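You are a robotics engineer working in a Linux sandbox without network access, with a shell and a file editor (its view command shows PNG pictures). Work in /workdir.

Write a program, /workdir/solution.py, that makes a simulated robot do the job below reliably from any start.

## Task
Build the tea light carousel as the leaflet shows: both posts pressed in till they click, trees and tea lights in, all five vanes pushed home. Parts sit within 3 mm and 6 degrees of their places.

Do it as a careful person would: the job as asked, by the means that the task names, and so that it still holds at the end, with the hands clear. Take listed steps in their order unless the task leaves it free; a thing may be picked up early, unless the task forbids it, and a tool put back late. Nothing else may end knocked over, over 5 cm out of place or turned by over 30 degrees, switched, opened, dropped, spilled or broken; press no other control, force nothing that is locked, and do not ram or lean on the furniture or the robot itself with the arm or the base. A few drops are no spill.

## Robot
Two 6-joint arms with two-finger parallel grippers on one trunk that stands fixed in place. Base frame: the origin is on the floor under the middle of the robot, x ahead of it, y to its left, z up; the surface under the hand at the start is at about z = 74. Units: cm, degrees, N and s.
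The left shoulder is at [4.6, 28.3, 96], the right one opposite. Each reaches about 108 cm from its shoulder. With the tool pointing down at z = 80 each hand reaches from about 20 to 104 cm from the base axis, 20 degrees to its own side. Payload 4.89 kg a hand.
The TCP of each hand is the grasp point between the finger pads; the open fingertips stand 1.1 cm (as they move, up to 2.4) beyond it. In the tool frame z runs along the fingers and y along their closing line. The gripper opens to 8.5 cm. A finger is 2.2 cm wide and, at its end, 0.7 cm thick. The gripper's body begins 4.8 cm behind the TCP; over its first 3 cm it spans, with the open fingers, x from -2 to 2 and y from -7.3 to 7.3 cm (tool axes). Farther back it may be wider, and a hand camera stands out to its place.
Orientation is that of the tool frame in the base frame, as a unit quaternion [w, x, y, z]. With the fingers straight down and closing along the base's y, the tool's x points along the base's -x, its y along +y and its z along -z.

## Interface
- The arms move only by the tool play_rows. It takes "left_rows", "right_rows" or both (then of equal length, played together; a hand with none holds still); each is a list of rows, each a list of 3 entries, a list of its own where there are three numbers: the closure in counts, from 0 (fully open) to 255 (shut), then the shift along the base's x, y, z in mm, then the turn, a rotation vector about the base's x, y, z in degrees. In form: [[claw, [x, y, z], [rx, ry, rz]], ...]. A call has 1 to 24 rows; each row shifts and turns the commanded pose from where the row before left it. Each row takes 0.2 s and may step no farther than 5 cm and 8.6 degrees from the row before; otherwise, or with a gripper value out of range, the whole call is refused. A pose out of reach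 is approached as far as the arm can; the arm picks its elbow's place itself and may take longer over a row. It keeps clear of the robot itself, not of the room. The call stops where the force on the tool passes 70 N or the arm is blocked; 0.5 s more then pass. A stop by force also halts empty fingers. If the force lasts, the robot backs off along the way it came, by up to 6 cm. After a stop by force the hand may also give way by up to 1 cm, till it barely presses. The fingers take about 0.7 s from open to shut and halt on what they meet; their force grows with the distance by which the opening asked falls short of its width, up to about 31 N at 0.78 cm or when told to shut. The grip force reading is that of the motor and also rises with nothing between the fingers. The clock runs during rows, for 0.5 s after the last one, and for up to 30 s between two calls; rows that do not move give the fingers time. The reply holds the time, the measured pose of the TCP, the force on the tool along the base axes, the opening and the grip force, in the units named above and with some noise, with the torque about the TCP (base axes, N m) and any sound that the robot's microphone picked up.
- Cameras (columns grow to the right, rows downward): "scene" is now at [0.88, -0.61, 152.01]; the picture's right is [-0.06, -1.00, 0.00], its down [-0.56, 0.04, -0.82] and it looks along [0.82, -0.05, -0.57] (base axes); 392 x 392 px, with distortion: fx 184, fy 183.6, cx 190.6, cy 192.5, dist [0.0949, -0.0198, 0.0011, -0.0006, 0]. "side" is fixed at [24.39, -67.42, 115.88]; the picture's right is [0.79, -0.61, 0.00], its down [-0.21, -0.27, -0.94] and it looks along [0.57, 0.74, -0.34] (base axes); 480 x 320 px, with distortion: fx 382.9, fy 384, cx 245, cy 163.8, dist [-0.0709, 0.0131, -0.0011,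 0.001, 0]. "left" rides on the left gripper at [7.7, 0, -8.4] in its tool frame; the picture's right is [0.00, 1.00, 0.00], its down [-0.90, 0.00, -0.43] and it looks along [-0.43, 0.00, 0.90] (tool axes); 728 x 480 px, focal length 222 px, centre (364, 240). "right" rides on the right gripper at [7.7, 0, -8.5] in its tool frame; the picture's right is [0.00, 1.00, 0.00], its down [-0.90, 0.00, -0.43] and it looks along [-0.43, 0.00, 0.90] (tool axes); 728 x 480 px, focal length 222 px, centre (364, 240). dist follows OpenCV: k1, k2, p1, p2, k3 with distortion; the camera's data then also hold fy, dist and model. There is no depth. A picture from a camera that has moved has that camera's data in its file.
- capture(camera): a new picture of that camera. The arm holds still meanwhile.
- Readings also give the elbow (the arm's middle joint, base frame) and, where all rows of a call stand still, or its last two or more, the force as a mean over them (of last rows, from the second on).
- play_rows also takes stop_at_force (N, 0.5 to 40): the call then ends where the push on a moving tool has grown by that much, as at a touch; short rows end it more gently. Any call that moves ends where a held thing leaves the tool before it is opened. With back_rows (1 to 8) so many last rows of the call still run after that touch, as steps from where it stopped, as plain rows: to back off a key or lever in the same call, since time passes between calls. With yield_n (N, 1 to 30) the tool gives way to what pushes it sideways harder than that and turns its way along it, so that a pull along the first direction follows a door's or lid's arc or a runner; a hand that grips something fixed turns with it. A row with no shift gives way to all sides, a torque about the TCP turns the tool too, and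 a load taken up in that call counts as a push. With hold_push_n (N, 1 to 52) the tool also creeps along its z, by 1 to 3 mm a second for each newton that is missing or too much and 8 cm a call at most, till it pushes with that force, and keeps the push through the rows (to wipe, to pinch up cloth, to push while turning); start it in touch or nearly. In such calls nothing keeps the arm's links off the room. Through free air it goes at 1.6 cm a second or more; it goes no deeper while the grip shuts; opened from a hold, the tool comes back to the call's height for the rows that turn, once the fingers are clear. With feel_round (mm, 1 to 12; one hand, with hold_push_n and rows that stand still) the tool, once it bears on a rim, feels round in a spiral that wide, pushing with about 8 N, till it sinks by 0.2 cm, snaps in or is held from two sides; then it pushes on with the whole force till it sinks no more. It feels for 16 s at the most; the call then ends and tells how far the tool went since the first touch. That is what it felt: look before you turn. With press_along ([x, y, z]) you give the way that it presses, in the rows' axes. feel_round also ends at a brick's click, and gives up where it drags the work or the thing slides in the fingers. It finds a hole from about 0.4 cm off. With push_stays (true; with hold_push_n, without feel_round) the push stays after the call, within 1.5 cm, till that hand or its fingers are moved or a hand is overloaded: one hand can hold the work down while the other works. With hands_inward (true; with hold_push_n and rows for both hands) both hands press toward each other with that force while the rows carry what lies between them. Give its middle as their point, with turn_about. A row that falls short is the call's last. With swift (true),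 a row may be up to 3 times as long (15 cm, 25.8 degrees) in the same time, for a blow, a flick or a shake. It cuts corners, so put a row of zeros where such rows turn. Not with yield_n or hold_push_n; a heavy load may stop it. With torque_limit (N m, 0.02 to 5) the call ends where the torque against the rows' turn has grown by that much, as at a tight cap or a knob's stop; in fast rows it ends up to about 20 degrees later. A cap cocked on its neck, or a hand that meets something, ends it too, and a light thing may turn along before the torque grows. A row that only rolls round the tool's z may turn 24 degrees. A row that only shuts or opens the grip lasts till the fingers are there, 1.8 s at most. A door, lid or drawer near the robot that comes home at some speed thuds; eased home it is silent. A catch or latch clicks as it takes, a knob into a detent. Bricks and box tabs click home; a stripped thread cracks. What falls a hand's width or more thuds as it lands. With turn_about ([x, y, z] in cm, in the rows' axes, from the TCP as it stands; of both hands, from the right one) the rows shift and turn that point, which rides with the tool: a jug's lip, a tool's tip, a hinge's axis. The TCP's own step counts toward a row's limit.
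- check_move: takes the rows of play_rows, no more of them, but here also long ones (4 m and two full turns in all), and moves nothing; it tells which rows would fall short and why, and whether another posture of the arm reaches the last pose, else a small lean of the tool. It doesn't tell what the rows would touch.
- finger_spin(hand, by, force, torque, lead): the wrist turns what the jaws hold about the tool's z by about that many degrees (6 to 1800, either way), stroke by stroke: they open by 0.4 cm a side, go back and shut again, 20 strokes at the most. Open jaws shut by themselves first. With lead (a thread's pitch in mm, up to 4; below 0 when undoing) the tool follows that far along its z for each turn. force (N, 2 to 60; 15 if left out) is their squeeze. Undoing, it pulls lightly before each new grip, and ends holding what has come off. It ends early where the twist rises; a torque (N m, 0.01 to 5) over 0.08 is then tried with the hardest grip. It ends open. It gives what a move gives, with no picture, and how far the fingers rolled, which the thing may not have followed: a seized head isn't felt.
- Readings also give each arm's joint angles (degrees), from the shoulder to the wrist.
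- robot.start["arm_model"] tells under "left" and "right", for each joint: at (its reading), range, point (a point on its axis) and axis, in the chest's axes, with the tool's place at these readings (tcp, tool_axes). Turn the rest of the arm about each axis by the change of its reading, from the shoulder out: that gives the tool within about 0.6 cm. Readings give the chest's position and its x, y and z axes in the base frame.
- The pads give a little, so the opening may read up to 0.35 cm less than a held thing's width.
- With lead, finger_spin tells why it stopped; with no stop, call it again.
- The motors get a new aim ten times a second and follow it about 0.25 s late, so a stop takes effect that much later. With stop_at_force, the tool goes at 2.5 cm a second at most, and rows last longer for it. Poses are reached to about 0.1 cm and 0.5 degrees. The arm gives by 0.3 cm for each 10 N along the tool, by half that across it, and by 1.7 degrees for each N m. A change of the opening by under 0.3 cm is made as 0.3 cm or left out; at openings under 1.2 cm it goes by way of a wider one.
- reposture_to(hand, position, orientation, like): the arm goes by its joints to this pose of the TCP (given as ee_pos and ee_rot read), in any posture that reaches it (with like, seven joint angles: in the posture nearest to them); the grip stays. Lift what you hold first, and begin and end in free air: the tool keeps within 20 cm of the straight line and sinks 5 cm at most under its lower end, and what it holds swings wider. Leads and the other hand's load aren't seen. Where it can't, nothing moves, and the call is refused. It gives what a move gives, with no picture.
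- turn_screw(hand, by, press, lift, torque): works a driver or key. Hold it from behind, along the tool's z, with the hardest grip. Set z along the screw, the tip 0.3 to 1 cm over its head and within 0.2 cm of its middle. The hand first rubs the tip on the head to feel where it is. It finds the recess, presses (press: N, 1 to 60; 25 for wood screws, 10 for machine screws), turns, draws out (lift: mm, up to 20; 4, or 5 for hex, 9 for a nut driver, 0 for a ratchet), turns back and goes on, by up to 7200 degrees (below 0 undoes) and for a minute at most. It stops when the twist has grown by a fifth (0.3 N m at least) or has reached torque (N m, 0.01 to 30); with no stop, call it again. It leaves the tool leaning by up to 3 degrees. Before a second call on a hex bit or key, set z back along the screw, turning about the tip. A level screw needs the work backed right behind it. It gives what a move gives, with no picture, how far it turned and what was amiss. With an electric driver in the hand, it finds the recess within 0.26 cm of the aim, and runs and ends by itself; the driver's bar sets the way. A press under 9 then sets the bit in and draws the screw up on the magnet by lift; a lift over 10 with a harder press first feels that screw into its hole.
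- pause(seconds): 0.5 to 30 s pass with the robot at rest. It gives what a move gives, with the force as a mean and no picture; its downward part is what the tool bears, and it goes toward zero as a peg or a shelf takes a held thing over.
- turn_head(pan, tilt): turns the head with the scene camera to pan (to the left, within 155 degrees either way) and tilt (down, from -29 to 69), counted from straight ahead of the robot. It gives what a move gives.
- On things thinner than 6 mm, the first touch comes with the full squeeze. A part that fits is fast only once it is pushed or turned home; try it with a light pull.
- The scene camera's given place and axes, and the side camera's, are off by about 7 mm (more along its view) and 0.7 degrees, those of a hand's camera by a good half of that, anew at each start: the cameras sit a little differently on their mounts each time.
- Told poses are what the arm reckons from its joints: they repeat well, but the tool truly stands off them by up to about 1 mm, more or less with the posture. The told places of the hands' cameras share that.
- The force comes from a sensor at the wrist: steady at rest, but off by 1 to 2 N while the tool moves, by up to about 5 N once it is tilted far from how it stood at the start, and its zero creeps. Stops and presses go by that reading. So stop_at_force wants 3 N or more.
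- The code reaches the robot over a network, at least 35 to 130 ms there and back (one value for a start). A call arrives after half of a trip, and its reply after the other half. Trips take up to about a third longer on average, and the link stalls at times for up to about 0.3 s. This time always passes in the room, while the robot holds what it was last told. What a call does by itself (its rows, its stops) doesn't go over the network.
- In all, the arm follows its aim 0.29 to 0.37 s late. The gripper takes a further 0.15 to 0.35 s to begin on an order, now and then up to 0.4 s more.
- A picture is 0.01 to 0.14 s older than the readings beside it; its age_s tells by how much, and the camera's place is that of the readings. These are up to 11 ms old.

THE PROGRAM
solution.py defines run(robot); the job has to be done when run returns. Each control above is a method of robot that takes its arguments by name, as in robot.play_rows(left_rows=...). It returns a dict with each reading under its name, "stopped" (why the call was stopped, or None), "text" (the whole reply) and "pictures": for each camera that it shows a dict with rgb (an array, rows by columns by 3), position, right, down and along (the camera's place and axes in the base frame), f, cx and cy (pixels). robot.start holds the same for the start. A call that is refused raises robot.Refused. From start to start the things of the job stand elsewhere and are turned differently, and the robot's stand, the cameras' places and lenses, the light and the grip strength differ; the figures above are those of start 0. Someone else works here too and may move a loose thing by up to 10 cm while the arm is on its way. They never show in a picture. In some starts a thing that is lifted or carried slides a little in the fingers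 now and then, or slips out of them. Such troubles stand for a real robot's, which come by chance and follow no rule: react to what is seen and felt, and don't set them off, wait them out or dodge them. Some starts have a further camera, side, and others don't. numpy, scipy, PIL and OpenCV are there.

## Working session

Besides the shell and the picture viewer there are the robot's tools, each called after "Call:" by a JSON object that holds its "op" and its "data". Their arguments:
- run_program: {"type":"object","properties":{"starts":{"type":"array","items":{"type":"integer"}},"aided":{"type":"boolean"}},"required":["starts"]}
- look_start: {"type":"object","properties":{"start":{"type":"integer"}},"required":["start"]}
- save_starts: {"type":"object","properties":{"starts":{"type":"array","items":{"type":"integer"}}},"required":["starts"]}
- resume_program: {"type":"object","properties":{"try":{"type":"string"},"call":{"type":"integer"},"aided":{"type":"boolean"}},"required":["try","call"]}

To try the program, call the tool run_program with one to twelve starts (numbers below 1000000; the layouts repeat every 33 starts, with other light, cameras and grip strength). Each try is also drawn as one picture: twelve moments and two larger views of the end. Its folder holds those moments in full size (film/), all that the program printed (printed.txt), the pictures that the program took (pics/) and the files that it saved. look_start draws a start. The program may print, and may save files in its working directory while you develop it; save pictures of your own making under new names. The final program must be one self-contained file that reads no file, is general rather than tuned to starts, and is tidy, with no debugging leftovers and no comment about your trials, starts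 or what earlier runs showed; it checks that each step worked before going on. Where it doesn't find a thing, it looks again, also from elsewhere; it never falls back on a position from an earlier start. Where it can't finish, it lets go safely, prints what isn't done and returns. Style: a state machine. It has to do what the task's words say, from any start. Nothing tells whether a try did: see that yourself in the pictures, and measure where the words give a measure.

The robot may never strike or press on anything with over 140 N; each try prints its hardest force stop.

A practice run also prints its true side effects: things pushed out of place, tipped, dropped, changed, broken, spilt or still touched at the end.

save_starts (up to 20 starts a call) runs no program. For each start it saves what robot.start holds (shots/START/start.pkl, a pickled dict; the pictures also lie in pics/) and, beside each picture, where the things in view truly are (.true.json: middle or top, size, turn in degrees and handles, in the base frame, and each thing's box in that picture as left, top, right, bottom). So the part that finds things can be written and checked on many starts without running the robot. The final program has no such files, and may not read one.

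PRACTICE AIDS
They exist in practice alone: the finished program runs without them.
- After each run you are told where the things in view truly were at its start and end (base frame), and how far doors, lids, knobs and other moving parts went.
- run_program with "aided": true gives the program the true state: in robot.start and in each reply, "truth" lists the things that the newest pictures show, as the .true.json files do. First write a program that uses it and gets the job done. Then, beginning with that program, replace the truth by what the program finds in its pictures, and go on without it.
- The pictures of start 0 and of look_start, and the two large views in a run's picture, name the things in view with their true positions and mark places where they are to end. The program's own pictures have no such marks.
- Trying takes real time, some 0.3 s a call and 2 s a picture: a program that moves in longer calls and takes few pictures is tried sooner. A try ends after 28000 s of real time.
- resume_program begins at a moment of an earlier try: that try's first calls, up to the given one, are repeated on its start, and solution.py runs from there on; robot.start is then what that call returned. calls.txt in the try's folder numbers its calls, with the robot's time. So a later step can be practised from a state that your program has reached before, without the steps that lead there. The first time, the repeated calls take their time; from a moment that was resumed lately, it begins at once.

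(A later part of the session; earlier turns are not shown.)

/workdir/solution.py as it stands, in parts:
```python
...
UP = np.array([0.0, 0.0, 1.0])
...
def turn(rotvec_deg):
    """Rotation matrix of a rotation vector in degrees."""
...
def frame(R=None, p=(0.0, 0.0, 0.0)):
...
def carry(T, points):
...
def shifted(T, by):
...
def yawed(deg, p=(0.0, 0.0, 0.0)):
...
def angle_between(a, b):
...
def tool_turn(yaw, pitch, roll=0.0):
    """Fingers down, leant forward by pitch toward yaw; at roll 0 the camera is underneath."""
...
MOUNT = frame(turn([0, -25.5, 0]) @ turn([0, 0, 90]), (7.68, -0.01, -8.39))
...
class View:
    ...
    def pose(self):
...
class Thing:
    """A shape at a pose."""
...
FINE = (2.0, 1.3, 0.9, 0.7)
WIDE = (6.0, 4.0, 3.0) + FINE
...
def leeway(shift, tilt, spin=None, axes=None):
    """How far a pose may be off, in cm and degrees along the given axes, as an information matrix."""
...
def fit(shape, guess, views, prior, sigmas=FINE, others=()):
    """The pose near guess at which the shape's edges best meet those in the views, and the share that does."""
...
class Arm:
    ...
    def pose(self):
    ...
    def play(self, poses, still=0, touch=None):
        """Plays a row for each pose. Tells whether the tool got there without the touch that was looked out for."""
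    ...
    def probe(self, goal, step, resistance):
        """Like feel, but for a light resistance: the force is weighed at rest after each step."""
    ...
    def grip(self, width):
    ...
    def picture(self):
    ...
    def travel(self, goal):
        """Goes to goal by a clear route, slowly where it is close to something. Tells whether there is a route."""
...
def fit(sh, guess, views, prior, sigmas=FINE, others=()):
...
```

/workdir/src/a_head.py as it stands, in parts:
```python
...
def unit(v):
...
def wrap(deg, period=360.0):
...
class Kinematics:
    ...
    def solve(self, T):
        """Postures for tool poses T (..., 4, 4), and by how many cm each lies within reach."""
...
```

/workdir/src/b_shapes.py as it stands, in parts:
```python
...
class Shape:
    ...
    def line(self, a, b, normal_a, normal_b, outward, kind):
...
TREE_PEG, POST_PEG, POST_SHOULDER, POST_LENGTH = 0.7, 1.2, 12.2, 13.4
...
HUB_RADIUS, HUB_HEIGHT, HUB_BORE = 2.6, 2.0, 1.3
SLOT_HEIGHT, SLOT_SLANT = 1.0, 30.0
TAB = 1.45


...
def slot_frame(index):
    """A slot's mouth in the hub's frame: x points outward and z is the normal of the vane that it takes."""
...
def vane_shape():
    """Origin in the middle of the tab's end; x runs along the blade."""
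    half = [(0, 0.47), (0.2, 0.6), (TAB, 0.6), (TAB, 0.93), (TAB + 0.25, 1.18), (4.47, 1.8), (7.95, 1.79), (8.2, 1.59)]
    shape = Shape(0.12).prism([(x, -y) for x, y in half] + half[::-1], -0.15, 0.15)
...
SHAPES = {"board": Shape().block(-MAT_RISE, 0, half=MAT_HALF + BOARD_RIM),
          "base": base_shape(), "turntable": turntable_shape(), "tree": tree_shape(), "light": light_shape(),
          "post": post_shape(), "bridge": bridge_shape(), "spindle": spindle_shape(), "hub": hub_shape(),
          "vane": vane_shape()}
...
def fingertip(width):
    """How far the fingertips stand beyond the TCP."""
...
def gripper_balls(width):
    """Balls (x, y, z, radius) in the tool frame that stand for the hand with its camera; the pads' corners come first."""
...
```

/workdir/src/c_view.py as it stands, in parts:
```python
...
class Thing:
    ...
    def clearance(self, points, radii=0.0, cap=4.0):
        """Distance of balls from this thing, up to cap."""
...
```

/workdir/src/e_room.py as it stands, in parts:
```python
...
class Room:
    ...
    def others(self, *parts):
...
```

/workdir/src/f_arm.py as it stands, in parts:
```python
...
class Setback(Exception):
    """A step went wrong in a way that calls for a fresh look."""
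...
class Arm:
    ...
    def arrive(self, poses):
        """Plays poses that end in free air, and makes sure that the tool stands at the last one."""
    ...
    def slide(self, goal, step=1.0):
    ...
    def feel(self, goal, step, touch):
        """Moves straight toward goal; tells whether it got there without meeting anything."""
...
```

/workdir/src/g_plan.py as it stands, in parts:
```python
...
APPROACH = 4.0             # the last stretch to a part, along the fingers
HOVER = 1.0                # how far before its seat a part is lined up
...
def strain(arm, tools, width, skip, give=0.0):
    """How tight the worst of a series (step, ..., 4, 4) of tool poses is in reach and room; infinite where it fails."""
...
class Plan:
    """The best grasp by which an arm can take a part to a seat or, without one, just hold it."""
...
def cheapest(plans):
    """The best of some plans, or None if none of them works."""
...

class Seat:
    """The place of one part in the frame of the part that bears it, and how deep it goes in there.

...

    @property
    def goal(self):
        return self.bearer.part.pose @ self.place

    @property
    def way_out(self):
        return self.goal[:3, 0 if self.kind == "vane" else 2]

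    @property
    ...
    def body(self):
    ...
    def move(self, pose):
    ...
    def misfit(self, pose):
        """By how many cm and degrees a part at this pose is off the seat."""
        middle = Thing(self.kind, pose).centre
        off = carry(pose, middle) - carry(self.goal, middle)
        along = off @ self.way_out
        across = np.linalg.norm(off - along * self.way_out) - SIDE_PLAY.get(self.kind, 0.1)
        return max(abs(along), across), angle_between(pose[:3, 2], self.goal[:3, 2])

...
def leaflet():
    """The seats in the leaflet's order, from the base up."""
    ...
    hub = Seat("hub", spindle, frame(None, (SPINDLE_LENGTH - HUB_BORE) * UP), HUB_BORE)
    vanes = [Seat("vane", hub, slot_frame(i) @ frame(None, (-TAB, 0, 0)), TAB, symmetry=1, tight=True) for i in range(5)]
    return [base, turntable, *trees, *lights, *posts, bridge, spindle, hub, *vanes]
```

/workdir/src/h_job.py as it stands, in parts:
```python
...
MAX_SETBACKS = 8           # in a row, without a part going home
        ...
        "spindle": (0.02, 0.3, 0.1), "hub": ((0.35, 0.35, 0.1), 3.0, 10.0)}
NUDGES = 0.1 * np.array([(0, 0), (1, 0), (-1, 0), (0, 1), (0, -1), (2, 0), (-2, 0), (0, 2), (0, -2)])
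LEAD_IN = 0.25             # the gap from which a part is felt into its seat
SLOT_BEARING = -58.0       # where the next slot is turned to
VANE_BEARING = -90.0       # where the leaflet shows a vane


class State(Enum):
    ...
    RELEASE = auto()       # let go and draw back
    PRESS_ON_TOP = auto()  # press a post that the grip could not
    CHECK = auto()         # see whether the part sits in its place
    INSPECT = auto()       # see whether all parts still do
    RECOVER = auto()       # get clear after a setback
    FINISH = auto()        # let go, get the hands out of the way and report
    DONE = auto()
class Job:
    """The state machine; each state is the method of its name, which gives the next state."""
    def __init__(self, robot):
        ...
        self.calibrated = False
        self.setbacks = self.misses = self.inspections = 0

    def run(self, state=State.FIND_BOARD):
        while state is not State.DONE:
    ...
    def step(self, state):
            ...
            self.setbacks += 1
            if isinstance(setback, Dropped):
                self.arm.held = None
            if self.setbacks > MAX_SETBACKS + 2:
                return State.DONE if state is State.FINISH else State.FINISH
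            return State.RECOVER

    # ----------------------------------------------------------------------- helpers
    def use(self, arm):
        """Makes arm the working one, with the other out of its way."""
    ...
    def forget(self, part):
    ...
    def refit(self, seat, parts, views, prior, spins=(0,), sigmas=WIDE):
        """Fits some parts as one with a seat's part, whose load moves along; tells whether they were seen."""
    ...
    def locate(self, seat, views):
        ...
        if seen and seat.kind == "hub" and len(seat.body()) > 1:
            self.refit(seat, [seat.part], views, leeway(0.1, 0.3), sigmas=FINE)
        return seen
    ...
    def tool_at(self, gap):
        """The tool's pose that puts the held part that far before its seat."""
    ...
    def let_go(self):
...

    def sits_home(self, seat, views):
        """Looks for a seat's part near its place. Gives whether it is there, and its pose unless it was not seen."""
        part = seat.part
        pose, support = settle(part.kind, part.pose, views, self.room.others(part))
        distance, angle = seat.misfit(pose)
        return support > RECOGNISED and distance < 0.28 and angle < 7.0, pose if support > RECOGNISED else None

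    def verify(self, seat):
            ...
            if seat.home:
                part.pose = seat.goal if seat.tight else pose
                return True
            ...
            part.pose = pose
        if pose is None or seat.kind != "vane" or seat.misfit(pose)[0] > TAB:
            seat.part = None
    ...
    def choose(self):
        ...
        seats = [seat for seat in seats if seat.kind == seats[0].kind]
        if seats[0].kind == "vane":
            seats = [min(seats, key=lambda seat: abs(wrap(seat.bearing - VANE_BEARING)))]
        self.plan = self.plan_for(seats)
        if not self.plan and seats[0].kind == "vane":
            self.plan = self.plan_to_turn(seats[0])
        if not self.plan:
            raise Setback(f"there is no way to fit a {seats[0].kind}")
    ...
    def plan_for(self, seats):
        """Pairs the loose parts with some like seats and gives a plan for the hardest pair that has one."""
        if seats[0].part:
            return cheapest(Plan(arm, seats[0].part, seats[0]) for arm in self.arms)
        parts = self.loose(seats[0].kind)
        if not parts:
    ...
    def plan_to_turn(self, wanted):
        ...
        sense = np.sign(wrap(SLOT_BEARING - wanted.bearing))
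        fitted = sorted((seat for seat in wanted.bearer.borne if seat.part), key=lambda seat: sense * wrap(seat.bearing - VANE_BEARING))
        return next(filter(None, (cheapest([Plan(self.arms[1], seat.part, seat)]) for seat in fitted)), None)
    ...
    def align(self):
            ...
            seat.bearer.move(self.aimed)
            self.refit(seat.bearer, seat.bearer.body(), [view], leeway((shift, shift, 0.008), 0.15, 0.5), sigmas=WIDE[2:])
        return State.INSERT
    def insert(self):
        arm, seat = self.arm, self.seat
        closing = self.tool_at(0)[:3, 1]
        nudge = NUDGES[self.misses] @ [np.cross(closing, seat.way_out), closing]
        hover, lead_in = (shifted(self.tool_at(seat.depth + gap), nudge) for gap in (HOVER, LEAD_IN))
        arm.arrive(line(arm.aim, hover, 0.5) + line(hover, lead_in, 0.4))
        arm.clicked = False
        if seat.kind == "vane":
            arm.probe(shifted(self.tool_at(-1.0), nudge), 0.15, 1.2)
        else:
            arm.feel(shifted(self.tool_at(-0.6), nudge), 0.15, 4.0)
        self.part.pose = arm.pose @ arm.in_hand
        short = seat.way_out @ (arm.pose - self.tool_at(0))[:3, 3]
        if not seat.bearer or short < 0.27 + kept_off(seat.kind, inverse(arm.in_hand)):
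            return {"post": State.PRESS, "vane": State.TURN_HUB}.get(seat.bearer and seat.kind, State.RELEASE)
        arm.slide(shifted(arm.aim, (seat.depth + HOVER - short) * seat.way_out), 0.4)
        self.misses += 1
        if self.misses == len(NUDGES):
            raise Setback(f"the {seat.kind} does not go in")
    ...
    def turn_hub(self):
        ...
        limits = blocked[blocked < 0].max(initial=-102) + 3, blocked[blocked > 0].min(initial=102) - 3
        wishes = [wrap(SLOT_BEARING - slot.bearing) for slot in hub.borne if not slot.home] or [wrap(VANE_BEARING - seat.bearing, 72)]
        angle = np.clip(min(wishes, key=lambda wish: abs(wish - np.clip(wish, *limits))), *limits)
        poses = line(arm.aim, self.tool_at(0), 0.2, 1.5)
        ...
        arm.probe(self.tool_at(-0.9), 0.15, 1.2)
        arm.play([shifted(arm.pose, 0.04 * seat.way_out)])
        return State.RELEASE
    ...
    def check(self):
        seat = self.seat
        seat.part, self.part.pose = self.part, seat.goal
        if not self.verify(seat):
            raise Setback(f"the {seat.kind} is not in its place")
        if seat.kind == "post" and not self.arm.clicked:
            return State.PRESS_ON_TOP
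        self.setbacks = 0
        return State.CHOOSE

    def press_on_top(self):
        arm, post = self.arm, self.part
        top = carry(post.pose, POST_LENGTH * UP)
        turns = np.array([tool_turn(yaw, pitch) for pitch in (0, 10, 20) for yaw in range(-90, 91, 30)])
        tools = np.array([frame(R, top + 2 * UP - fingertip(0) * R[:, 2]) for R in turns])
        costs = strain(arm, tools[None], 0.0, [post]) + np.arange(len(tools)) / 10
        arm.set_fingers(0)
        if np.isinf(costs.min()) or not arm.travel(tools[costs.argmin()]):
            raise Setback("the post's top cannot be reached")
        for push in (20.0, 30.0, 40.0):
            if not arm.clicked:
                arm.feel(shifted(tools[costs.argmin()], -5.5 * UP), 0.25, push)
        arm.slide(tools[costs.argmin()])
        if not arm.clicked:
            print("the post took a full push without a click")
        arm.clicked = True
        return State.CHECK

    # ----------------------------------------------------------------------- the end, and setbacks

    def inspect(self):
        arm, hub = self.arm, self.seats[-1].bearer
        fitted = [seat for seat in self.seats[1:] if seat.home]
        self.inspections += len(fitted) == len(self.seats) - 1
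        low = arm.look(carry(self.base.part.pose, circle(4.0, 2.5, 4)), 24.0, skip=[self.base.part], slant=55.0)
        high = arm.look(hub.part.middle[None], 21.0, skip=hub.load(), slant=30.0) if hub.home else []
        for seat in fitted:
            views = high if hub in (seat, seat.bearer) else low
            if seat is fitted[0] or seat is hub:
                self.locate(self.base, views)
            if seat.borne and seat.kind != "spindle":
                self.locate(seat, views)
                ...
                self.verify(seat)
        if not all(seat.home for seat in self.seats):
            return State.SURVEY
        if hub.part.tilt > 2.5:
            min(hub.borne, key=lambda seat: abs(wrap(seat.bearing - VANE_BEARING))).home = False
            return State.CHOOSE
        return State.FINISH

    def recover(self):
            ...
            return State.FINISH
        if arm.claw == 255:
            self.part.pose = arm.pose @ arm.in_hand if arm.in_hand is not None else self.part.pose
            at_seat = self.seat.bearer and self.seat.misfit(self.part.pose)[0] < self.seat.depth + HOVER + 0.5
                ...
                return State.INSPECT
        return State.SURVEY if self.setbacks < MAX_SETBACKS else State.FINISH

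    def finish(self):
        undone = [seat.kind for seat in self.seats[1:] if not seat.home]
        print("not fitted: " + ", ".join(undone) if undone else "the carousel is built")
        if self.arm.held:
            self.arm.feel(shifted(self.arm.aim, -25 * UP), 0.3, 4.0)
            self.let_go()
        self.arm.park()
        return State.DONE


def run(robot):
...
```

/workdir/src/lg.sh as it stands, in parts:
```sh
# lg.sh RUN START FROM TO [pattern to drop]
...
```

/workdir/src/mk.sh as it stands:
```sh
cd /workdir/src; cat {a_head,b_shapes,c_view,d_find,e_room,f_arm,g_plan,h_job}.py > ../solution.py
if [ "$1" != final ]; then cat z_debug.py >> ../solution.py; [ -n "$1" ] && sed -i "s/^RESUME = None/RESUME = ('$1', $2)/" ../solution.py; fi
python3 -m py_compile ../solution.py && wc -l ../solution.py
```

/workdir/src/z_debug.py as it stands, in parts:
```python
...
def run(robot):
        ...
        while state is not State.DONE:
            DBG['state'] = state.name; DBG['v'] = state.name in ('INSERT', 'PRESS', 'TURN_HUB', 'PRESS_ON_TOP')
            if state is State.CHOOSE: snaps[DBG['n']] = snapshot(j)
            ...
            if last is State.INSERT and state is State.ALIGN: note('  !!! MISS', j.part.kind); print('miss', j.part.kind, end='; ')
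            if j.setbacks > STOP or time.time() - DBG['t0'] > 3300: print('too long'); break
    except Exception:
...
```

```bash
cd /workdir/src; python3 - <<'E'
from sub import sub
sub('b_shapes.py','''SLOT_HEIGHT, SLOT_SLANT = 1.0, 30.0
TAB = 1.45
''','''SLOT_HEIGHT, SLOT_SLANT, SLOT_DEPTH = 1.0, 30.0, 1.33
TAB = 1.45
VANE_SAG = frame(turn([0, 2.2, -3.0]), (0, 0.04, 0.03))    # how a vane hangs in the play of its slot
''')
f='g_plan.py'
sub(f,'''slot_frame(i) @ frame(None, (-TAB, 0, 0)), TAB, symmetry=1''','''slot_frame(i) @ frame(None, (-SLOT_DEPTH, 0, 0)), SLOT_DEPTH, symmetry=1''')
sub(f,'''    @property
    def way_out(self):
        return self.goal''','''    @property
    def rest(self):
        """The pose of the part once it is let go."""
        return self.goal @ VANE_SAG if self.kind == "vane" else self.goal

    @property
    def way_out(self):
        return self.goal''')
sub(f,'''carry(pose, middle) - carry(self.goal, middle)''','''carry(pose, middle) - carry(self.rest, middle)''')
sub(f,'''angle_between(pose[:3, 2], self.goal[:3, 2])''','''angle_between(pose[:3, 2], self.rest[:3, 2])''')
f='h_job.py'
sub(f,'''self.refit(seat, [seat.part], views, leeway(0.1, 0.3), sigmas=FINE)''','''self.refit(seat, [seat.part], views, leeway(0.15, 1.5, 0.7), sigmas=WIDE[2:])''')
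sub(f,'''part.pose = seat.goal if seat.tight else pose''','''part.pose = seat.rest if seat.tight else pose''')
sub(f,'''seat.part, self.part.pose = self.part, seat.goal
''','''seat.part, self.part.pose = self.part, seat.rest
''')
sub(f,'''seat.misfit(pose)[0] > TAB:''','''seat.misfit(pose)[0] > SLOT_DEPTH:''')
sub(f,'''self.refit(seat.bearer, seat.bearer.body(), [view], leeway''','''parts = [seat.bearer.part] if seat.kind == "vane" else seat.bearer.body()
            self.refit(seat.bearer, parts, [view], leeway''')
E
cat > x5.py <<'E'

_turn = Job.turn_hub
def _exp(self):
    arm, seat, hub = self.arm, self.seat, self.seat.bearer
    if sum(bool(s.part) for s in hub.borne) < 3: return _turn(self)
    left = self.arms[0]
    R = tool_turn(-50, 25); eye = hub.part.middle + [-9, 15, 15]
    print(left.travel(frame(R, eye - R @ MOUNT[:3, 3])))
    fitted = [s for s in hub.borne if s.part]
    def measure(tag):
        v = left.picture(); out = []
        p, s = fit(SHAPES['hub'], hub.part.pose, [v], leeway((0.4, 0.4, 0.03), 3.0, 0.1), WIDE, [s.part for s in fitted])
        T = [np.array(t['centre']) for t in DBG['truth'] if 'vane' in t['name'] and t['centre'][2] > 85]
        H = [t for t in DBG['truth'] if 'hub' in t['name']][0]
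        for st in fitted:
            q, s2 = fit(SHAPES['vane'], p @ st.place @ VANE_SAG, [v], leeway(0.3, 3.0), WIDE, [Thing('hub', p)])
            m = carry(q, (4.1, 0, 0)); t = min(T, key=lambda t: np.linalg.norm(t - m))
            out.append('%.0f:%.2f/%.2f' % (st.bearing, np.linalg.norm(m - carry(p, UP)), np.linalg.norm(t - H['centre'])))
        print(tag, H['centre'][:2], 't', H['tilt'], ' '.join(out))
    measure('inserted')
    home = arm.pose
    arm.play([shifted(arm.pose, 0.5 * seat.way_out)], still=2); measure('back')
    for k in range(3):
        arm.probe(shifted(arm.aim, -1.2 * seat.way_out), 0.15, 1.2); measure('probe %.1f' % np.linalg.norm(arm.force))
        arm.play(line(arm.aim, shifted(arm.pose, 0.5 * seat.way_out), 0.4 if k < 2 else 0.08), still=2); measure('back')
    c = hub.part.middle; A = arm.aim
    for k in range(2):
        arm.play([yawed(a, c) @ frame(None, -c) @ A for a in list(range(-3, -31, -3)) + [-30] * 3 + list(range(-27, 1, 3))], still=2); measure('swing')
    for k in range(2):
        held, arm.held = arm.held, None
        arm.grip(4.7); measure('open'); arm.grip(0); measure('shut'); arm.held = held
    return State.DONE
Job.turn_hub = _exp
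E
bash mk.sh 031_start33 433; cat x5.py >> ../solution.py
```

```text
2103 ../solution.py
```

Call:
{"op": "resume_program", "data": {"try": "031_start33", "call": 433, "aided": true}}

```text
start 33: the program ran to its end; ended at 1322 s after 261 calls; force stops 0; side effects: carousel vane is still touched; picture: runs/035_start33/film.png
truly, at the start (base frame, cm): carousel turntable middle [73.7, 25.9, 76.5], turned 100.0 degrees; wooden tree middle [78.0, 34.0, 77.5], turned 178.0 degrees; beeswax tea light middle [68.4, -19.0, 75.7], turned -90.0 degrees; wooden tree middle [82.0, 16.9, 77.5], turned 5.0 degrees; beeswax tea light middle [75.2, -38.1, 75.4], turned 61.0 degrees; carousel bridge middle [64.9, -6.7, 75.4], turned -107.0 degrees; carousel spindle middle [90.4, 26.0, 82.4], turned -90.0 degrees; carousel hub middle [79.6, -14.5, 75.9], turned -176.0 degrees; carousel vane middle [89.7, -17.5, 75.7], turned 0.0 degrees; carousel vane middle [89.7, -24.5, 75.7], turned 0.0 degrees; carousel vane middle [89.7, -31.5, 75.7], turned 0.0 degrees; carousel vane middle [78.7, -24.5, 75.7], turned 0.0 degrees; carousel vane middle [78.7, -31.5, 75.7], turned 0.0 degrees; carousel post middle [90.4, 33.0, 81.7], turned -90.0 degrees; carousel post middle [90.4, 19.0, 81.7], turned -90.0 degrees; carousel project board middle [80.4, 0.0, 75.1], turned -90.0 degrees
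truly, at the end (base frame, cm): carousel turntable middle [83.9, 0.0, 78.6], turned 92.0 degrees; wooden tree middle [83.9, -2.8, 80.5], turned 138.0 degrees; beeswax tea light middle [90.7, 0.1, 77.7], turned -78.0 degrees; wooden tree middle [83.8, 2.9, 80.5], turned -7.0 degrees; beeswax tea light middle [76.9, 0.1, 77.7], turned 110.0 degrees; carousel bridge middle [83.8, 0.1, 88.4], turned -90.0 degrees; carousel spindle middle [83.8, 0.0, 86.2], turned -133.0 degrees; carousel hub middle [83.6, 0.0, 93.4], turned 12.0 degrees; carousel vane middle [89.7, -17.5, 75.7], turned 0.0 degrees; carousel vane middle [86.3, -5.3, 92.6], turned -64.0 degrees; carousel vane middle [79.8, -3.9, 92.7], turned -136.0 degrees; carousel vane middle [84.3, 5.4, 93.6], turned 82.0 degrees; carousel vane middle [78.7, 2.3, 93.1], turned 154.0 degrees; carousel post middle [83.8, -7.1, 82.4], turned -116.0 degrees; carousel post middle [83.8, 7.3, 82.4], turned -106.0 degrees; carousel base middle [83.8, 0.1, 76.4], turned -90.0 degrees
miss vane; miss vane; miss vane; miss vane; miss vane; miss vane; True
inserted [83.5, 0.4] t 5 90:5.54/5.43 159:5.56/5.42 -131:5.35/5.33
back [83.6, 0.3] t 5 90:5.51/5.43 159:5.58/5.43 -131:5.38/5.41
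probe 1.4 [83.5, 0.4] t 5 90:5.54/5.43 159:5.57/5.43 -131:5.35/5.33
back [83.7, 0.2] t 6 90:5.61/5.44 159:5.59/5.45 -131:5.33/5.36
probe 1.4 [83.5, 0.4] t 6 90:5.67/5.44 159:5.59/5.36 -131:5.34/5.36
back [83.7, 0.2] t 6 90:5.60/5.44 159:5.58/5.33 -131:5.35/5.36
probe 1.4 [83.6, 0.4] t 6 90:5.61/5.43 159:5.60/5.42 -131:5.32/5.36
back [83.6, 0.3] t 7 90:5.57/5.43 159:5.59/5.40 -131:5.33/5.38
swing [83.6, 0.3] t 7 90:5.63/5.44 159:5.58/5.33 -131:5.35/5.30
swing [83.6, 0.3] t 8 90:5.62/5.46 159:5.63/5.42 -131:5.34/5.36
open [83.6, 0.0] t 5 90:5.66/5.50 159:5.60/5.41 -131:5.41/5.32
shut [83.6, 0.0] t 4 90:5.63/5.51 159:5.63/5.50 -131:5.49/5.42
open [83.6, 0.0] t 5 90:5.56/5.41 159:5.64/5.51 -131:5.57/5.51
shut [83.6, 0.0] t 5 90:5.69/5.45 159:5.70/5.42 -131:5.59/5.49
calls 694 sim 1322 real 803
```

```bash
cd /workdir/src; bash lg.sh 35 33 434 660 '^    #' 170 | grep -v -E 'base\+3|FIND|PICK|^ f[0-9]* fit vane v.*7[58]\.[0-9]*\]' | sed -e 's/ v\[[0-9, ]*\]//' | cut -c1-135 | head -70
```

```text
#434 CHOOSE  plan right vane [78.68 -24.5 75.78] -> [83.79 -1.24 93.35] cost 1.0 pitch 6
 f1 best hub s0.74 [83.96 0. 93.36] t0.3 y-171 d[-0.01 -0.01 0.03] r0.2 T[84. 0. 93.4] t0 y-171.0
#449 TRANSPORT #450 ALIGN  f6 fit vane s0.75 [82.89 -7.64 93.42] t30.0 y-99 d[0.01 -0.01 -0.02] r0.2 T[82.9 -7.6 93.5] t29 y-99.0
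 f7 best hub s0.60 [83.87 -0.06 93.35] t0.3 y-171 d[-0.09 -0.06 -0. ] r0.0 T[83.9 0. 93.4] t0 y-171.0
 target [81.71 -8.19 94.99] way [-0.15 -0.99 0. ]
 f9 best hub+1 s0.76 [83.78 -0.07 93.36] t4.0 y162 d[-0.14 -0.08 0.03] r5.5 T[83.8 -0.1 93.4] t4 y161.0
 f10 best hub s0.70 [83.78 -0.07 93.35] t4.4 y162 d[0. 0. -0.] r0.4 T[83.8 -0.1 93.4] t4 y161.0
 f11 settle vane s0.80 [80.56 -4.32 92.78] t30.3 y-128 d[-0.01 -0. 0.04] r0.5 T[80.5 -4.3 92.8] t30 y-128.0
#481 CHOOSE  plan right vane [78.75 -31.51 75.75] -> [84.53 -1.09 93.32] cost 0.9 pitch 6
 f13 best hub+1 s0.82 [83.81 -0.11 93.34] t3.9 y162 d[0.02 -0.01 -0.04] r0.7 T[83.8 -0.1 93.4] t4 y161.0
 f14 best hub s0.76 [83.81 -0.1 93.34] t4.1 y162 d[0. 0. -0.] r0.2 T[83.8 -0.1 93.4] t4 y161.0
#495 TRANSPORT #496 ALIGN  f19 fit vane s0.73 [88.35 -6.32 93.19] t33.9 y-54 d[0.01 -0.01 -0.01] r0.4 T[88.3 -6.3 93.2] t32 y-54.0
 f20 best hub s0.74 [83.8 -0.15 93.34] t4.1 y162 d[-0.01 -0.04 -0. ] r0.0 T[83.8 -0.1 93.4] t4 y162.0
 target [87.77 -7.5 94.79] way [0.59 -0.81 -0.02]
#498 INSERT  !!! MISS vane
#506 ALIGN  f21 fit vane s0.74 [88.36 -6.32 93.25] t34.3 y-54 d[0. -0. 0.] r0.1 T[88.3 -6.3 93.3] t33 y-55.0
 f22 best hub s0.72 [83.64 -0.08 93.34] t4.1 y162 d[-0.17 0.02 -0. ] r0.0 T[83.6 0. 93.4] t4 y163.0
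 target [87.59 -7.43 94.8 ] way [0.59 -0.81 -0.02]
#508 INSERT  !!! MISS vane
#515 ALIGN  f23 fit vane s0.74 [88.19 -6.39 93.11] t33.9 y-54 d[0.01 -0. 0. ] r0.1 T[88.1 -6.3 93.1] t33 y-55.0
 f24 best hub s0.72 [83.62 -0.09 93.33] t4.1 y162 d[-0.19 0.02 -0. ] r0.0 T[83.6 0. 93.4] t4 y162.0
 target [87.57 -7.44 94.8 ] way [0.59 -0.81 -0.02]
 f26 best hub+2 s0.73 [83.75 0.02 93.34] t4.6 y87 d[-0.17 -0. 0.03] r4.7 T[83.7 0. 93.4] t5 y86.0
 f27 best hub s0.71 [83.74 0. 93.34] t4.9 y87 d[-0.01 -0.02 -0. ] r0.7 T[83.7 0. 93.4] t5 y86.0
 f28 settle vane s0.80 [80.35 -4.12 92.82] t33.3 y-129 d[0.01 -0.01 0.06] r1.6 T[80.3 -4.1 92.9] t33 y-130.0
#545 CHOOSE  plan right vane [89.78 -31.41 75.75] -> [84.43 -1.06 93.37] cost 0.9 pitch 6
 f30 best hub+2 s0.75 [83.79 -0.04 93.37] t4.7 y87 d[0.02 -0.03 0.05] r0.8 T[83.7 0. 93.4] t5 y86.0
 f31 best hub s0.68 [83.78 -0.05 93.36] t4.4 y87 d[-0.01 -0. -0.01] r0.6 T[83.7 0. 93.4] t5 y86.0
#559 TRANSPORT #560 ALIGN  f36 fit vane s0.76 [87.99 -6.52 93.61] t34.2 y-57 d[-0.01 0. 0.01] r0.4 T[88. -6.5 93.7] t35 y-57.0
 f37 best hub s0.71 [83.74 -0.08 93.35] t4.4 y87 d[-0.04 -0.03 -0. ] r0.0 T[83.7 0. 93.4] t5 y87.0
 target [87.4 -7.62 95.09] way [0.54 -0.84 0.03]
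#562 INSERT  !!! MISS vane
#570 ALIGN  f38 fit vane s0.76 [87.95 -6.59 93.61] t34.3 y-57 d[-0.01 0. 0.01] r0.2 T[87.9 -6.5 93.6] t35 y-58.0
 f39 best hub s0.68 [83.61 0.14 93.35] t4.4 y87 d[-0.17 0.19 -0. ] r0.1 T[83.6 0.2 93.4] t5 y87.0
 target [87.28 -7.4 95.09] way [0.54 -0.84 0.03]
#572 INSERT  !!! MISS vane
#578 ALIGN  f40 fit vane s0.77 [87.8 -6.33 93.56] t34.5 y-57 d[0. 0. 0.] r0.1 T[87.8 -6.3 93.6] t35 y-58.0
 f41 best hub s0.66 [83.61 0.18 93.35] t4.4 y87 d[-0.16 0.22 -0. ] r0.1 T[83.6 0.2 93.4] t5 y87.0
 target [87.28 -7.37 95.09] way [0.54 -0.84 0.03]
 f43 best hub+3 s0.74 [83.75 0.21 93.38] t4.5 y16 d[-0.18 0.17 0.02] r4.8 T[83.7 0.2 93.4] t4 y16.0
 f44 best hub s0.64 [83.78 0.22 93.34] t4.3 y16 d[0.03 0.01 -0.04] r0.6 T[83.7 0.2 93.4] t4 y16.0
 f45 settle vane s0.78 [80.41 -3.96 93.2 ] t34.4 y-129 d[-0.03 0.01 0.08] r1.1 T[80.4 -3.9 93.3] t34 y-130.0
#607 CHOOSE  plan right vane [89.76 -24.44 75.79] -> [84.49 -0.83 93.43] cost 1.0 pitch 6
 f47 best hub+3 s0.74 [83.82 0.17 93.37] t4.5 y16 d[-0.01 -0.03 0.09] r0.8 T[83.7 0.2 93.4] t4 y16.0
 f48 best hub s0.61 [83.83 0.16 93.35] t4.4 y16 d[0.01 -0.01 -0.02] r0.1 T[83.7 0.2 93.4] t4 y16.0
#622 TRANSPORT #623 ALIGN  f53 fit vane s0.78 [88.23 -6.19 93.96] t31.2 y-56 d[0.01 -0. -0.01] r0.3 T[88.2 -6.2 94. ] t32 y-56.0
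 f54 best hub s0.68 [83.77 0.14 93.35] t4.4 y16 d[-0.06 -0.02 -0.01] r0.0 T[83.7 0.2 93.4] t5 y16.0
 target [87.57 -7.15 95.58] way [0.56 -0.83 0.08]
#625 INSERT  !!! MISS vane
#632 ALIGN  f55 fit vane s0.79 [88.1 -6.18 93.94] t31.1 y-56 d[0.01 0. 0. ] r0.1 T[88. -6.1 94. ] t32 y-56.0
 f56 best hub s0.70 [83.66 0.2 93.35] t4.4 y16 d[-0.17 0.04 0. ] r0.0 T[83.6 0.3 93.4] t5 y17.0
 target [87.46 -7.09 95.58] way [0.56 -0.83 0.08]
#634 INSERT  !!! MISS vane
#640 ALIGN  f57 fit vane s0.78 [88.04 -6.17 93.92] t31.0 y-56 d[0.01 0. -0. ] r0.1 T[88. -6.1 94. ] t31 y-57.0
 f58 best hub s0.70 [83.62 0.23 93.35] t4.4 y16 d[-0.21 0.07 -0. ] r0.0 T[83.6 0.3 93.4] t5 y17.0
 target [87.42 -7.06 95.58] way [0.56 -0.83 0.08]
#642 INSERT #656 TURN_HUB  f59 fit hub s0.52 [83.65 0.28 93.35] t3.1 y16 d[0.04 0.06 -0. ] r5.1 T[83.5 0.4 93.4] t5 y16.0
 f60 fit vane s0.74 [83.95 5.79 92.86] t24.8 y86 d[0.02 0.15 -0.47] r5.7 T[83.9 5.8 93. ] t26 y85.0
 f61 fit vane s0.79 [78.56 2.42 92.71] t29.6 y158 d[-0.1 0.22 -0.28] r3.4 T[78.5 2.4 92.8] t32 y158.0
 f62 fit vane s0.86 [80.21 -3.81 93.07] t33.1 y-130 d[-0.1 0.07 0.2 ] r2.5 T[80.1 -3.7 93.2] t35 y-130.0
 f63 fit hub s0.57 [83.81 0.16 93.35] t2.2 y16 d[0.19 -0.06 0. ] r5.7 T[83.6 0.3 93.4] t5 y16.0
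 f64 fit vane s0.76 [84.06 5.65 92.86] t25.2 y86 d[-0.02 0.12 -0.5 ] r6.4 T[84. 5.7 93. ] t26 y85.0
 f65 fit vane s0.79 [78.68 2.28 92.7 ] t29.7 y158 d[-0.12 0.2 -0.45] r4.8 T[78.6 2.3 92.7] t32 y158.0
 f66 fit vane s0.86 [80.33 -3.94 93.06] t32.6 y-130 d[-0.11 0.06 0.1 ] r3.1 T[80.2 -3.9 93.1] t35 y-130.0
 f67 fit hub s0.53 [83.69 0.28 93.35] t2.2 y16 d[0.07 0.05 -0. ] r5.1 T[83.5 0.4 93.4] t5 y16.0
 f68 fit vane s0.75 [83.95 5.79 92.81] t24.7 y86 d[-0.01 0.15 -0.51] r6.2 T[83.9 5.8 93. ] t26 y85.0
 f69 fit vane s0.79 [78.58 2.38 92.65] t30.2 y158 d[-0.11 0.19 -0.43] r4.5 T[78.5 2.4 92.7] t32 y158.0
 f70 fit vane s0.87 [80.24 -3.81 93.07] t33.3 y-129 d[-0.1 0.08 0.13] r3.0 T[80.1 -3.7 93.2] t36 y-130.0
 f71 fit hub s0.55 [83.88 0.06 93.35] t0.5 y16 d[0.27 -0.17 -0. ] r4.0 T[83.7 0.2 93.4] t6 y18.0
 f72 fit vane s0.76 [83.94 5.64 92.76] t23.5 y88 d[-0.21 0.22 -0.39] r7.9 T[83.9 5.6 92.8] t27 y87.0
```

```bash
cd /workdir/src; python3 - <<'E'
from sub import sub
f='g_plan.py'
sub(f,'''class Seat:
''','''class Push:
    """The best pose from which an arm's shut fingertips, starting at a spot, can push a part the given way."""

    TURNS = np.array([tool_turn(yaw, pitch, roll) for pitch in (0, 10, 20, 30) for yaw in range(-90, 91, 30) for roll in (0, -80, 80, 160)])

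    def __init__(self, arm, seat, spot, way):
        self.arm, self.seat = arm, seat
        tools = np.array([frame(R, spot - fingertip(0) * R[:, 2]) for R in self.TURNS])
        slant = np.abs(np.arccos(self.TURNS[:, :, 2] @ unit(way)) - np.arccos(-UP @ unit(way)))
        costs = strain(arm, np.array([tools, shifted(tools, way)]), 0.0, [seat.part]) + 6 * slant + self.TURNS[:, 2, 2] + 1
        costs += np.abs(arm.kinematics.solve(tools)[0][:, 5] - arm.kinematics.solve(arm.aim)[0][5]) / 200
        self.cost, self.tool = costs.min(), tools[costs.argmin()]


class Seat:
''')
f='h_job.py'
sub(f,'''    PRESS_ON_TOP = auto()  # press a post that the grip could not
    CHECK = auto()         # see whether the part sits in its place
''','''    PRESS_ON_TOP = auto()  # press a post that the grip could not
    CHECK = auto()         # see whether the part sits in its place
    PUSH_HOME = auto()     # push in the vanes that the fitting of later ones has jolted
''')
sub(f,'''        if seats[0].kind == "vane":
            seats = [min(seats, key=lambda seat: abs(wrap(seat.bearing - VANE_BEARING)))]
''','''        if seats[0].kind == "vane":
            empty = [seat for seat in seats if not seat.part]
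            if not empty:
                return State.PUSH_HOME
            seats = [min(empty, key=lambda seat: abs(wrap(seat.bearing - HANDY_BEARING)))]
''')
sub(f,'''        if seats[0].part:
            return cheapest(Plan(arm, seats[0].part, seats[0]) for arm in self.arms)
''','')
sub(f,"sense * wrap(seat.bearing - VANE_BEARING)","sense * wrap(seat.bearing - HANDY_BEARING)")
sub(f,'''SLOT_BEARING = -58.0       # where the next slot is turned to
VANE_BEARING = -90.0       # where the leaflet shows a vane
''','''SLOT_BEARING = -58.0       # where the next slot is turned to
HANDY_BEARING = -90.0      # the middle of the right arm's range round the hub
LAST_BEARINGS = (-18.0, -90.0, -162.0)    # where the leaflet shows vanes
''')
sub(f,'''        wishes = [wrap(SLOT_BEARING - slot.bearing) for slot in hub.borne if not slot.home] or [wrap(VANE_BEARING - seat.bearing, 72)]
''','''        wishes = [wrap(SLOT_BEARING - slot.bearing) for slot in hub.borne if not slot.part]
        wishes = wishes or [wrap(bearing - seat.bearing) for bearing in LAST_BEARINGS]
''')
sub(f,"arm.play([shifted(arm.pose, 0.04 * seat.way_out)])","arm.play([shifted(arm.pose, 0.15 * seat.way_out)])")
s=open(f).read()
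a=s.index('    def press_on_top(self):'); b=s.index('    # ----------------------------------------------------------------------- the end, and setbacks')
s=s[:a]+'''    def press_on_top(self):
        start = carry(self.part.pose, (POST_LENGTH + 2) * UP)
        push = self.get_ready([Push(arm, self.seat, start, -2.5 * UP) for arm in self.arms])
        arm = self.arm
        arm.clicked = False
        for force in (20.0, 30.0, 40.0):
            if not arm.clicked:
                arm.feel(shifted(push.tool, -5.5 * UP), 0.25, force)
        arm.slide(push.tool)
        if not arm.clicked:
            print("the post took a full push without a click")
        arm.clicked = True
        return State.CHECK

    def push_home(self):
        push = self.get_ready([Push(arm, seat, carry(seat.part.pose, (VANE_LENGTH + 3, 0, 0)) - 1.4 * UP, -3 * seat.way_out)
                               for seat in self.seats if not seat.home for arm in self.arms])
        arm, seat, balls = self.arm, push.seat, gripper_balls(0)
        goal = shifted(push.tool, -4.5 * seat.way_out)
        poses = line(arm.aim, goal, 0.1)
        gaps = np.array([seat.part.clearance(carry(pose, balls[:, :3]), balls[:, 3]).min() for pose in poses])
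        arm.slide(poses[np.argmax(gaps < 0.45)], 0.4)
        missed = arm.probe(goal, 0.15, LIGHT_PUSH)
        arm.play(line(arm.aim, shifted(arm.aim, 0.6 * seat.way_out), 0.15))
        arm.slide(push.tool, 0.5)
        if missed:
            raise Setback("the vane was not felt")
        seat.home, seat.part.pose = True, seat.rest
        return State.CHOOSE

'''+s[b:]
open(f,'w').write(s)
sub(f,'''    def sits_home(self, seat, views):''','''    def get_ready(self, pushes):
        """Takes the shut fingers to the start of the easiest of some pushes, and gives that."""
        for push in sorted(pushes, key=lambda push: push.cost + (push.arm is not self.arm)):
            if np.isfinite(push.cost):
                self.use(push.arm)
                self.arm.grip(0)
                if self.arm.travel(push.tool):
                    return push
        raise Setback(f"the {pushes[0].seat.kind} cannot be reached for a push")

    def sits_home(self, seat, views):''')
sub(f,'''        part = seat.part
        pose, support = settle(part.kind, part.pose, views, self.room.others(part))
        distance, angle = seat.misfit(pose)
''','''        part, others = seat.part, self.room.others(seat.part)
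        pose, support = settle(part.kind, part.pose, views, others)
        if seat.kind == "light":
            level, backing = fit(part.shape, seat.rest, views, leeway((0.1, 0.1, 0.005), 0.05), WIDE[2:], others)
            pose = level if backing > 0.92 * support else pose
        distance, angle = seat.misfit(pose)
''')
sub(f,'''            return State.PRESS_ON_TOP
        self.setbacks = 0
''','''            return State.PRESS_ON_TOP
        for other in seat.bearer.borne * (seat.kind == "vane"):
            other.home = other is seat
        self.setbacks = 0
''')
sub(f,'''        fitted = [seat for seat in self.seats[1:] if seat.home]
''','''        fitted = [seat for seat in self.seats[1:] if seat.part]
''')
sub(f,'''        if not all(seat.home for seat in self.seats):
            return State.SURVEY
        if hub.part.tilt > 2.5:
            min(hub.borne, key=lambda seat: abs(wrap(seat.bearing - VANE_BEARING))).home = False
            return State.CHOOSE
        return State.FINISH
''','''        if not all(seat.part for seat in self.seats):
            return State.SURVEY
        if hub.part.tilt > 3.0:
            min(hub.borne, key=lambda seat: seat.rest[2, 3]).home = False
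        return State.FINISH if all(seat.home for seat in self.seats) else State.CHOOSE
''')
sub(f,"0.15, 1.2)","0.15, LIGHT_PUSH)",2)
sub(f,'''LEAD_IN = ''','''LIGHT_PUSH = 1.2           # the loose base stands firm against this force at the hub
LEAD_IN = ''')
sub(f,'''NUDGES = 0.1 * np.array([(0, 0), (1, 0), (-1, 0), (0, 1), (0, -1), (2, 0), (-2, 0), (0, 2), (0, -2)])
''','''PEG_NUDGES = 0.1 * np.array([(0, 0), (1, 0), (-1, 0), (0, 1), (0, -1), (2, 0), (-2, 0), (0, 2), (0, -2)])
TAB_NUDGES = 0.08 * np.array([(0, 0), (1, 0), (-1, 0), (2, 0), (-2, 0), (0, 2), (0, -2), (3, 0), (-3, 0)])
''')
sub(f,'''        closing = self.tool_at(0)[:3, 1]
        nudge = NUDGES[self.misses] @ [np.cross(closing, seat.way_out), closing]
''','''        if seat.kind == "vane":
            nudge = (TAB_NUDGES[self.misses] + (self.tab_lift, 0)) @ seat.goal[:3, [2, 1]].T
        else:
            closing = self.tool_at(0)[:3, 1]
            nudge = PEG_NUDGES[self.misses] @ [np.cross(closing, seat.way_out), closing]
''')
sub(f,'''            return {"post": State.PRESS''','''            self.tab_lift += 0.5 * TAB_NUDGES[self.misses, 0] * (seat.kind == "vane")
            return {"post": State.PRESS''')
sub(f,"len(NUDGES)","len(PEG_NUDGES)")
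sub(f,'''        self.setbacks = self.misses = self.inspections = 0
''','''        self.setbacks = self.misses = self.inspections = 0
        self.tab_lift = 0.08    # the hub can give way upward, so a vane is aimed a little high
''')
sub(f,'''        if arm.claw == 255:
''','''        if arm.claw == 255 and self.part and not self.seat.part:
''')
sub('b_shapes.py','TAB = 1.45\n','VANE_LENGTH, TAB = 8.2, 1.45\n')
sub('b_shapes.py','(8.2, 1.59)]','(VANE_LENGTH, 1.59)]')
sub('z_debug.py',"'PRESS_ON_TOP')","'PRESS_ON_TOP', 'PUSH_HOME')")
E
sed -n 1,25p t_plan.py
```

```text
exec(open('/workdir/src/dev.py').read())
import json
class Fake: pass
def world(s):
    T={}
    for f in glob.glob('/workdir/shots/%d/pics/*.true.json'%s):
        j=json.load(open(f)); j=j if isinstance(j,list) else j.get('things',j)
        for t in j: T[(t['name'],tuple(t['centre']))]=t
    T=list(T.values()); ps=[t['centre'] for t in T if 'post' in t['name']]
    c=np.array([ps[0][0]-10,max(p[1] for p in ps)-33,74.87])
    room=Room(); e,bp,room.clutter,cc,parts=pickle.load(open('/workdir/v/room22.pkl','rb'))
    d=c-bp[:3,3]; room.board=Thing('board',frame(None,c)); room.clutter_corner=cc+d; room.table_edge=e+d[0]
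    room.parts=[Thing('base',frame(None,c+[3.5,0,2]))]
    for t in T:
        k=[k for k in HOLDS if k in t['name']]
        if not k: continue
        k=k[0]; p=np.array(t['centre']); r=p-c; tilt=t['tilt']; R=turn([0,0,t['yaw']]) if k in('bridge','vane') else np.eye(3)
        if k=='vane': R=np.eye(3)
        if tilt>2:
            az=-90 if r[1]<-35 else 180 if r[0]<-15 else 90
            R=turn([0,0,az])@turn([0,tilt,0])@turn([0,0,-az])@R
        th=Thing(k,frame(R)); th.pose[:3,3]=p-R@th.centre
        if k=='tree' and tilt>60:
            th.pose[2,3]+=(74.0 if r[1]>37 else 74.87)+1.08-carry(th.pose,[0,0,0.9])[2]
        if k=='light': th.pose[:3,3]=p-R@[0,0,0.8]
```

```bash
cd /workdir/src; python3 - <<'E'
from sub import sub
f='h_job.py'
sub('g_plan.py','np.array([tools, shifted(tools, way)])','np.array([shifted(tools, by) for by in (0, way, APPROACH * UP)])')
sub(f,'''        arm.slide(push.tool, 0.5)
''','''        arm.arrive(line(arm.aim, push.tool, 0.5) + line(push.tool, shifted(push.tool, APPROACH * UP), 1.0))
''')
sub(f,'''            if isinstance(setback, Dropped):
                self.arm.held = None
            if self.setbacks > MAX_SETBACKS + 2:
                return State.DONE if state is State.FINISH else State.FINISH
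            return State.RECOVER
''','''            if isinstance(setback, Dropped):
                self.arm.held = None
            if self.setbacks > MAX_SETBACKS + 2:
                return State.DONE if state is State.FINISH else State.FINISH
            return State.AFTER_DROP if isinstance(setback, Dropped) else State.RECOVER
''')
s=open(f).read()
a=s.index('        if arm.claw == 255 and self.part'); b=s.index('    def finish(self):')
s=s[:a]+'''        return State.SURVEY if self.setbacks < MAX_SETBACKS else State.FINISH

    def after_drop(self):
        part, seat = self.part, self.seat
        part.pose = self.arm.pose @ self.arm.in_hand
        self.let_go()
        if seat.bearer and seat.misfit(part.pose)[0] < seat.depth + HOVER + 0.5:
            return State.CHECK
        self.forget(part)
        return State.RECOVER

'''+s[b:]
open(f,'w').write(s)
sub(f,'''    RECOVER = auto()       # get clear after a setback
''','''    AFTER_DROP = auto()    # draw the empty fingers back from a part that has slipped out
    RECOVER = auto()       # get ready for a fresh look after a setback
''')
sub(f,'''            return State.FINISH
        return State.SURVEY if self.setbacks < MAX_SETBACKS else State.FINISH
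''','''            return State.FINISH
        if self.setbacks >= MAX_SETBACKS:
            return State.FINISH
        return State.INSPECT if self.seats[2].part and self.setbacks == 1 else State.SURVEY
''')
E
sed -n 25,63p t_plan.py; cat > t_push.py <<'E'
src=open('/workdir/src/t_plan.py').read()
exec(src[:src.index('def world')]); exec(src[src.index('def world'):].split('\ndef ')[0].split('\nfor s')[0].split('\nif __')[0])
E
```

```text
        if k=='light': th.pose[:3,3]=p-R@[0,0,0.8]
        if k=='vane': th.pose[2,3]=75.72
        room.parts.append(th)
    rb=Fake(); rb.start=pickle.load(open('/workdir/shots/%d/start.pkl'%s,'rb'))
    return room,[Arm(rb,h,room) for h in HANDS]
def desc(p):
    g=p.grasp; return '%s%.0f(p%.0f)'%(p.arm.hand[0],p.cost,angle_between(g[:3,2],-UP)) if p.cost<99 else 'NONE'
from scipy.optimize import linear_sum_assignment
def detour(arms,room,part,seats):
    was=part.pose
    for place in resting_places(room,part):
        first=cheapest(Plan(a,part,place) for a in arms)
        if first:
            part.pose=place.goal; second=cheapest(Plan(a,part,x) for a in arms for x in seats); part.pose=was
            if second: return first,second
    return None,None
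if __name__=='__main__':
  for s in map(int,sys.argv[1:]):
    t=time.time(); room,arms=world(s); seats=leaflet(); out='%d:'%s
    if s in BOARD:
        room.table_edge,bp,room.clutter,room.clutter_corner,parts=pickle.load(open('/workdir/v/room%d.pkl'%s,'rb')); room.parts=[Thing(*p) for p in parts]
        for p in room.parts:
            if p.kind=='tree' and p.tilt>45: out+=' [az %.0f t %.0f h %.2f]'%(heading(p.pose[:3,2]),p.tilt,carry(p.pose,[0,0,2.3])[2])
        room.parts[0].pose=frame(None,[*room.parts[0].pose[:2,3],76.87])
    seats[0].part=room.parts[0]
    for kind in HOLDS:
        while True:
            op=[x for x in seats if x.kind==kind and not x.part]
            lo=[p for p in room.parts if p.kind==kind and all(p is not x.part for x in seats)]
            if not op or not lo: break
            if kind=='vane':
                h=op[0].bearer; h.move(h.part.pose@yawed(-58-op[0].bearing)); op=op[:1]
            PL=[[cheapest(Plan(a,p,x) for a in arms) for x in op] for p in lo]; C=np.array([[p.cost if p else 1e3 for p in r] for r in PL])
            i,j=max(zip(*linear_sum_assignment(C)),key=lambda ij:C[ij]); P=PL[i][j]; out+=' '+kind[:3]
            if not P:
                F,P=detour(arms,room,lo[i],op); out+=' via %s %s'%((desc(F),F.seat.goal[:2,3].round()) if F else ('NONE',''))
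            if P: out+=' '+desc(P)
            st=P.seat if P else op[j]; st.part=lo[i]; lo[i].pose=st.goal
    print(out,'%.0fs'%(time.time()-t),flush=True)
```

```bash
cd /workdir/src; cat > t_push.py <<'E'
src=open('/workdir/src/t_plan.py').read()
exec(src[:src.index('def desc')])
for s in range(32):
    room,arms=world(s); seats=leaflet(); seats[0].part=room.parts[0]; room.parts=room.parts[:1]
    for x in seats[1:]:
        x.part=Thing(x.kind,x.rest); room.parts.append(x.part)
    out='%d %s'%(s,room.parts[0].pose[:2,3].round(0))
    if room.parts[0].pose[0,3]<85.5 and abs(room.parts[0].pose[1,3])<8: print(out,end='; '); continue
    hub=seats[-1].bearer; hub.move(hub.part.pose@yawed(-90-seats[-1].bearing))
    for x in seats[-5:]:
        P=[Push(a,x,carry(x.part.pose,(VANE_LENGTH+3,0,0))-1.4*UP,-3*x.way_out) for a in arms]; p=min(P,key=lambda p:p.cost)
        out+=' | %.0f %s %.1f p%.0f a%.0f'%(x.bearing,p.arm.hand[0],p.cost,angle_between(p.tool[:3,2],-UP),angle_between(p.tool[:3,2],x.way_out)-90)
    print('\n'+out)
E
python3 t_push.py
```

```text
0 [84.  0.]; 1 [84.  0.]; 2 [84.  0.]; 
3 [89. -5.] | -18 r 3.2 p30 a-20 | 54 l 0.9 p30 a-3 | 126 r 0.3 p20 a2 | -162 r 0.1 p0 a0 | -90 r 0.1 p20 a-0
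4 [84. -5.]; 
5 [ 84. -10.] | -18 r 1.1 p30 a-6 | 54 l 0.6 p30 a-3 | 126 r 0.2 p10 a1 | -162 r 0.0 p0 a0 | -90 r 0.1 p10 a0

6 [89. -5.] | -18 r 3.2 p30 a-20 | 54 l 0.8 p30 a-3 | 126 r 0.3 p20 a2 | -162 r 0.1 p0 a0 | -90 r 0.1 p20 a-0

7 [84. 10.] | -18 l 3.2 p30 a-22 | 54 l 0.4 p20 a-2 | 126 l 0.0 p0 a0 | -162 l 0.0 p0 a0 | -90 r 0.2 p20 a-0
8 [84.  0.]; 9 [84.  0.]; 
10 [ 89. -10.] | -18 r 2.8 p30 a-20 | 54 l 1.3 p30 a-3 | 126 r 0.3 p10 a1 | -162 r 0.0 p0 a0 | -90 r 0.1 p10 a0
11 [84.  5.]; 12 [84.  0.]; 13 [84.  0.]; 14 [84.  0.]; 
15 [89. -5.] | -18 r 3.3 p30 a-20 | 54 l 0.8 p30 a-3 | 126 r 0.4 p20 a2 | -162 r 0.1 p0 a0 | -90 r 0.1 p20 a-0
16 [84.  0.]; 17 [84.  0.]; 
18 [84. 10.] | -18 l 3.2 p30 a-22 | 54 l 0.4 p20 a-2 | 126 l 0.0 p0 a0 | -162 l 0.0 p0 a0 | -90 r 0.1 p20 a-0
19 [84.  5.]; 20 [84.  0.]; 21 [84.  5.]; 22 [84.  0.]; 
23 [89. 10.] | -18 l 4.9 p30 a-29 | 54 l 0.6 p30 a-3 | 126 l 0.1 p0 a0 | -162 l 0.1 p0 a0 | -90 r 0.2 p30 a-0

24 [89. -5.] | -18 r 3.3 p30 a-20 | 54 l 0.8 p30 a-3 | 126 r 0.4 p20 a2 | -162 r 0.1 p0 a0 | -90 r 0.1 p20 a-0
25 [84.  0.]; 26 [84.  0.]; 27 [84.  5.]; 28 [84.  0.]; 29 [84.  0.]; 30 [84.  0.]; 31 [84.  0.]; 
```

```bash
cd /workdir/src; sed -i 's/> 3300: print/> 7000: print/' z_debug.py; bash mk.sh
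```

```text
2157 ../solution.py
```

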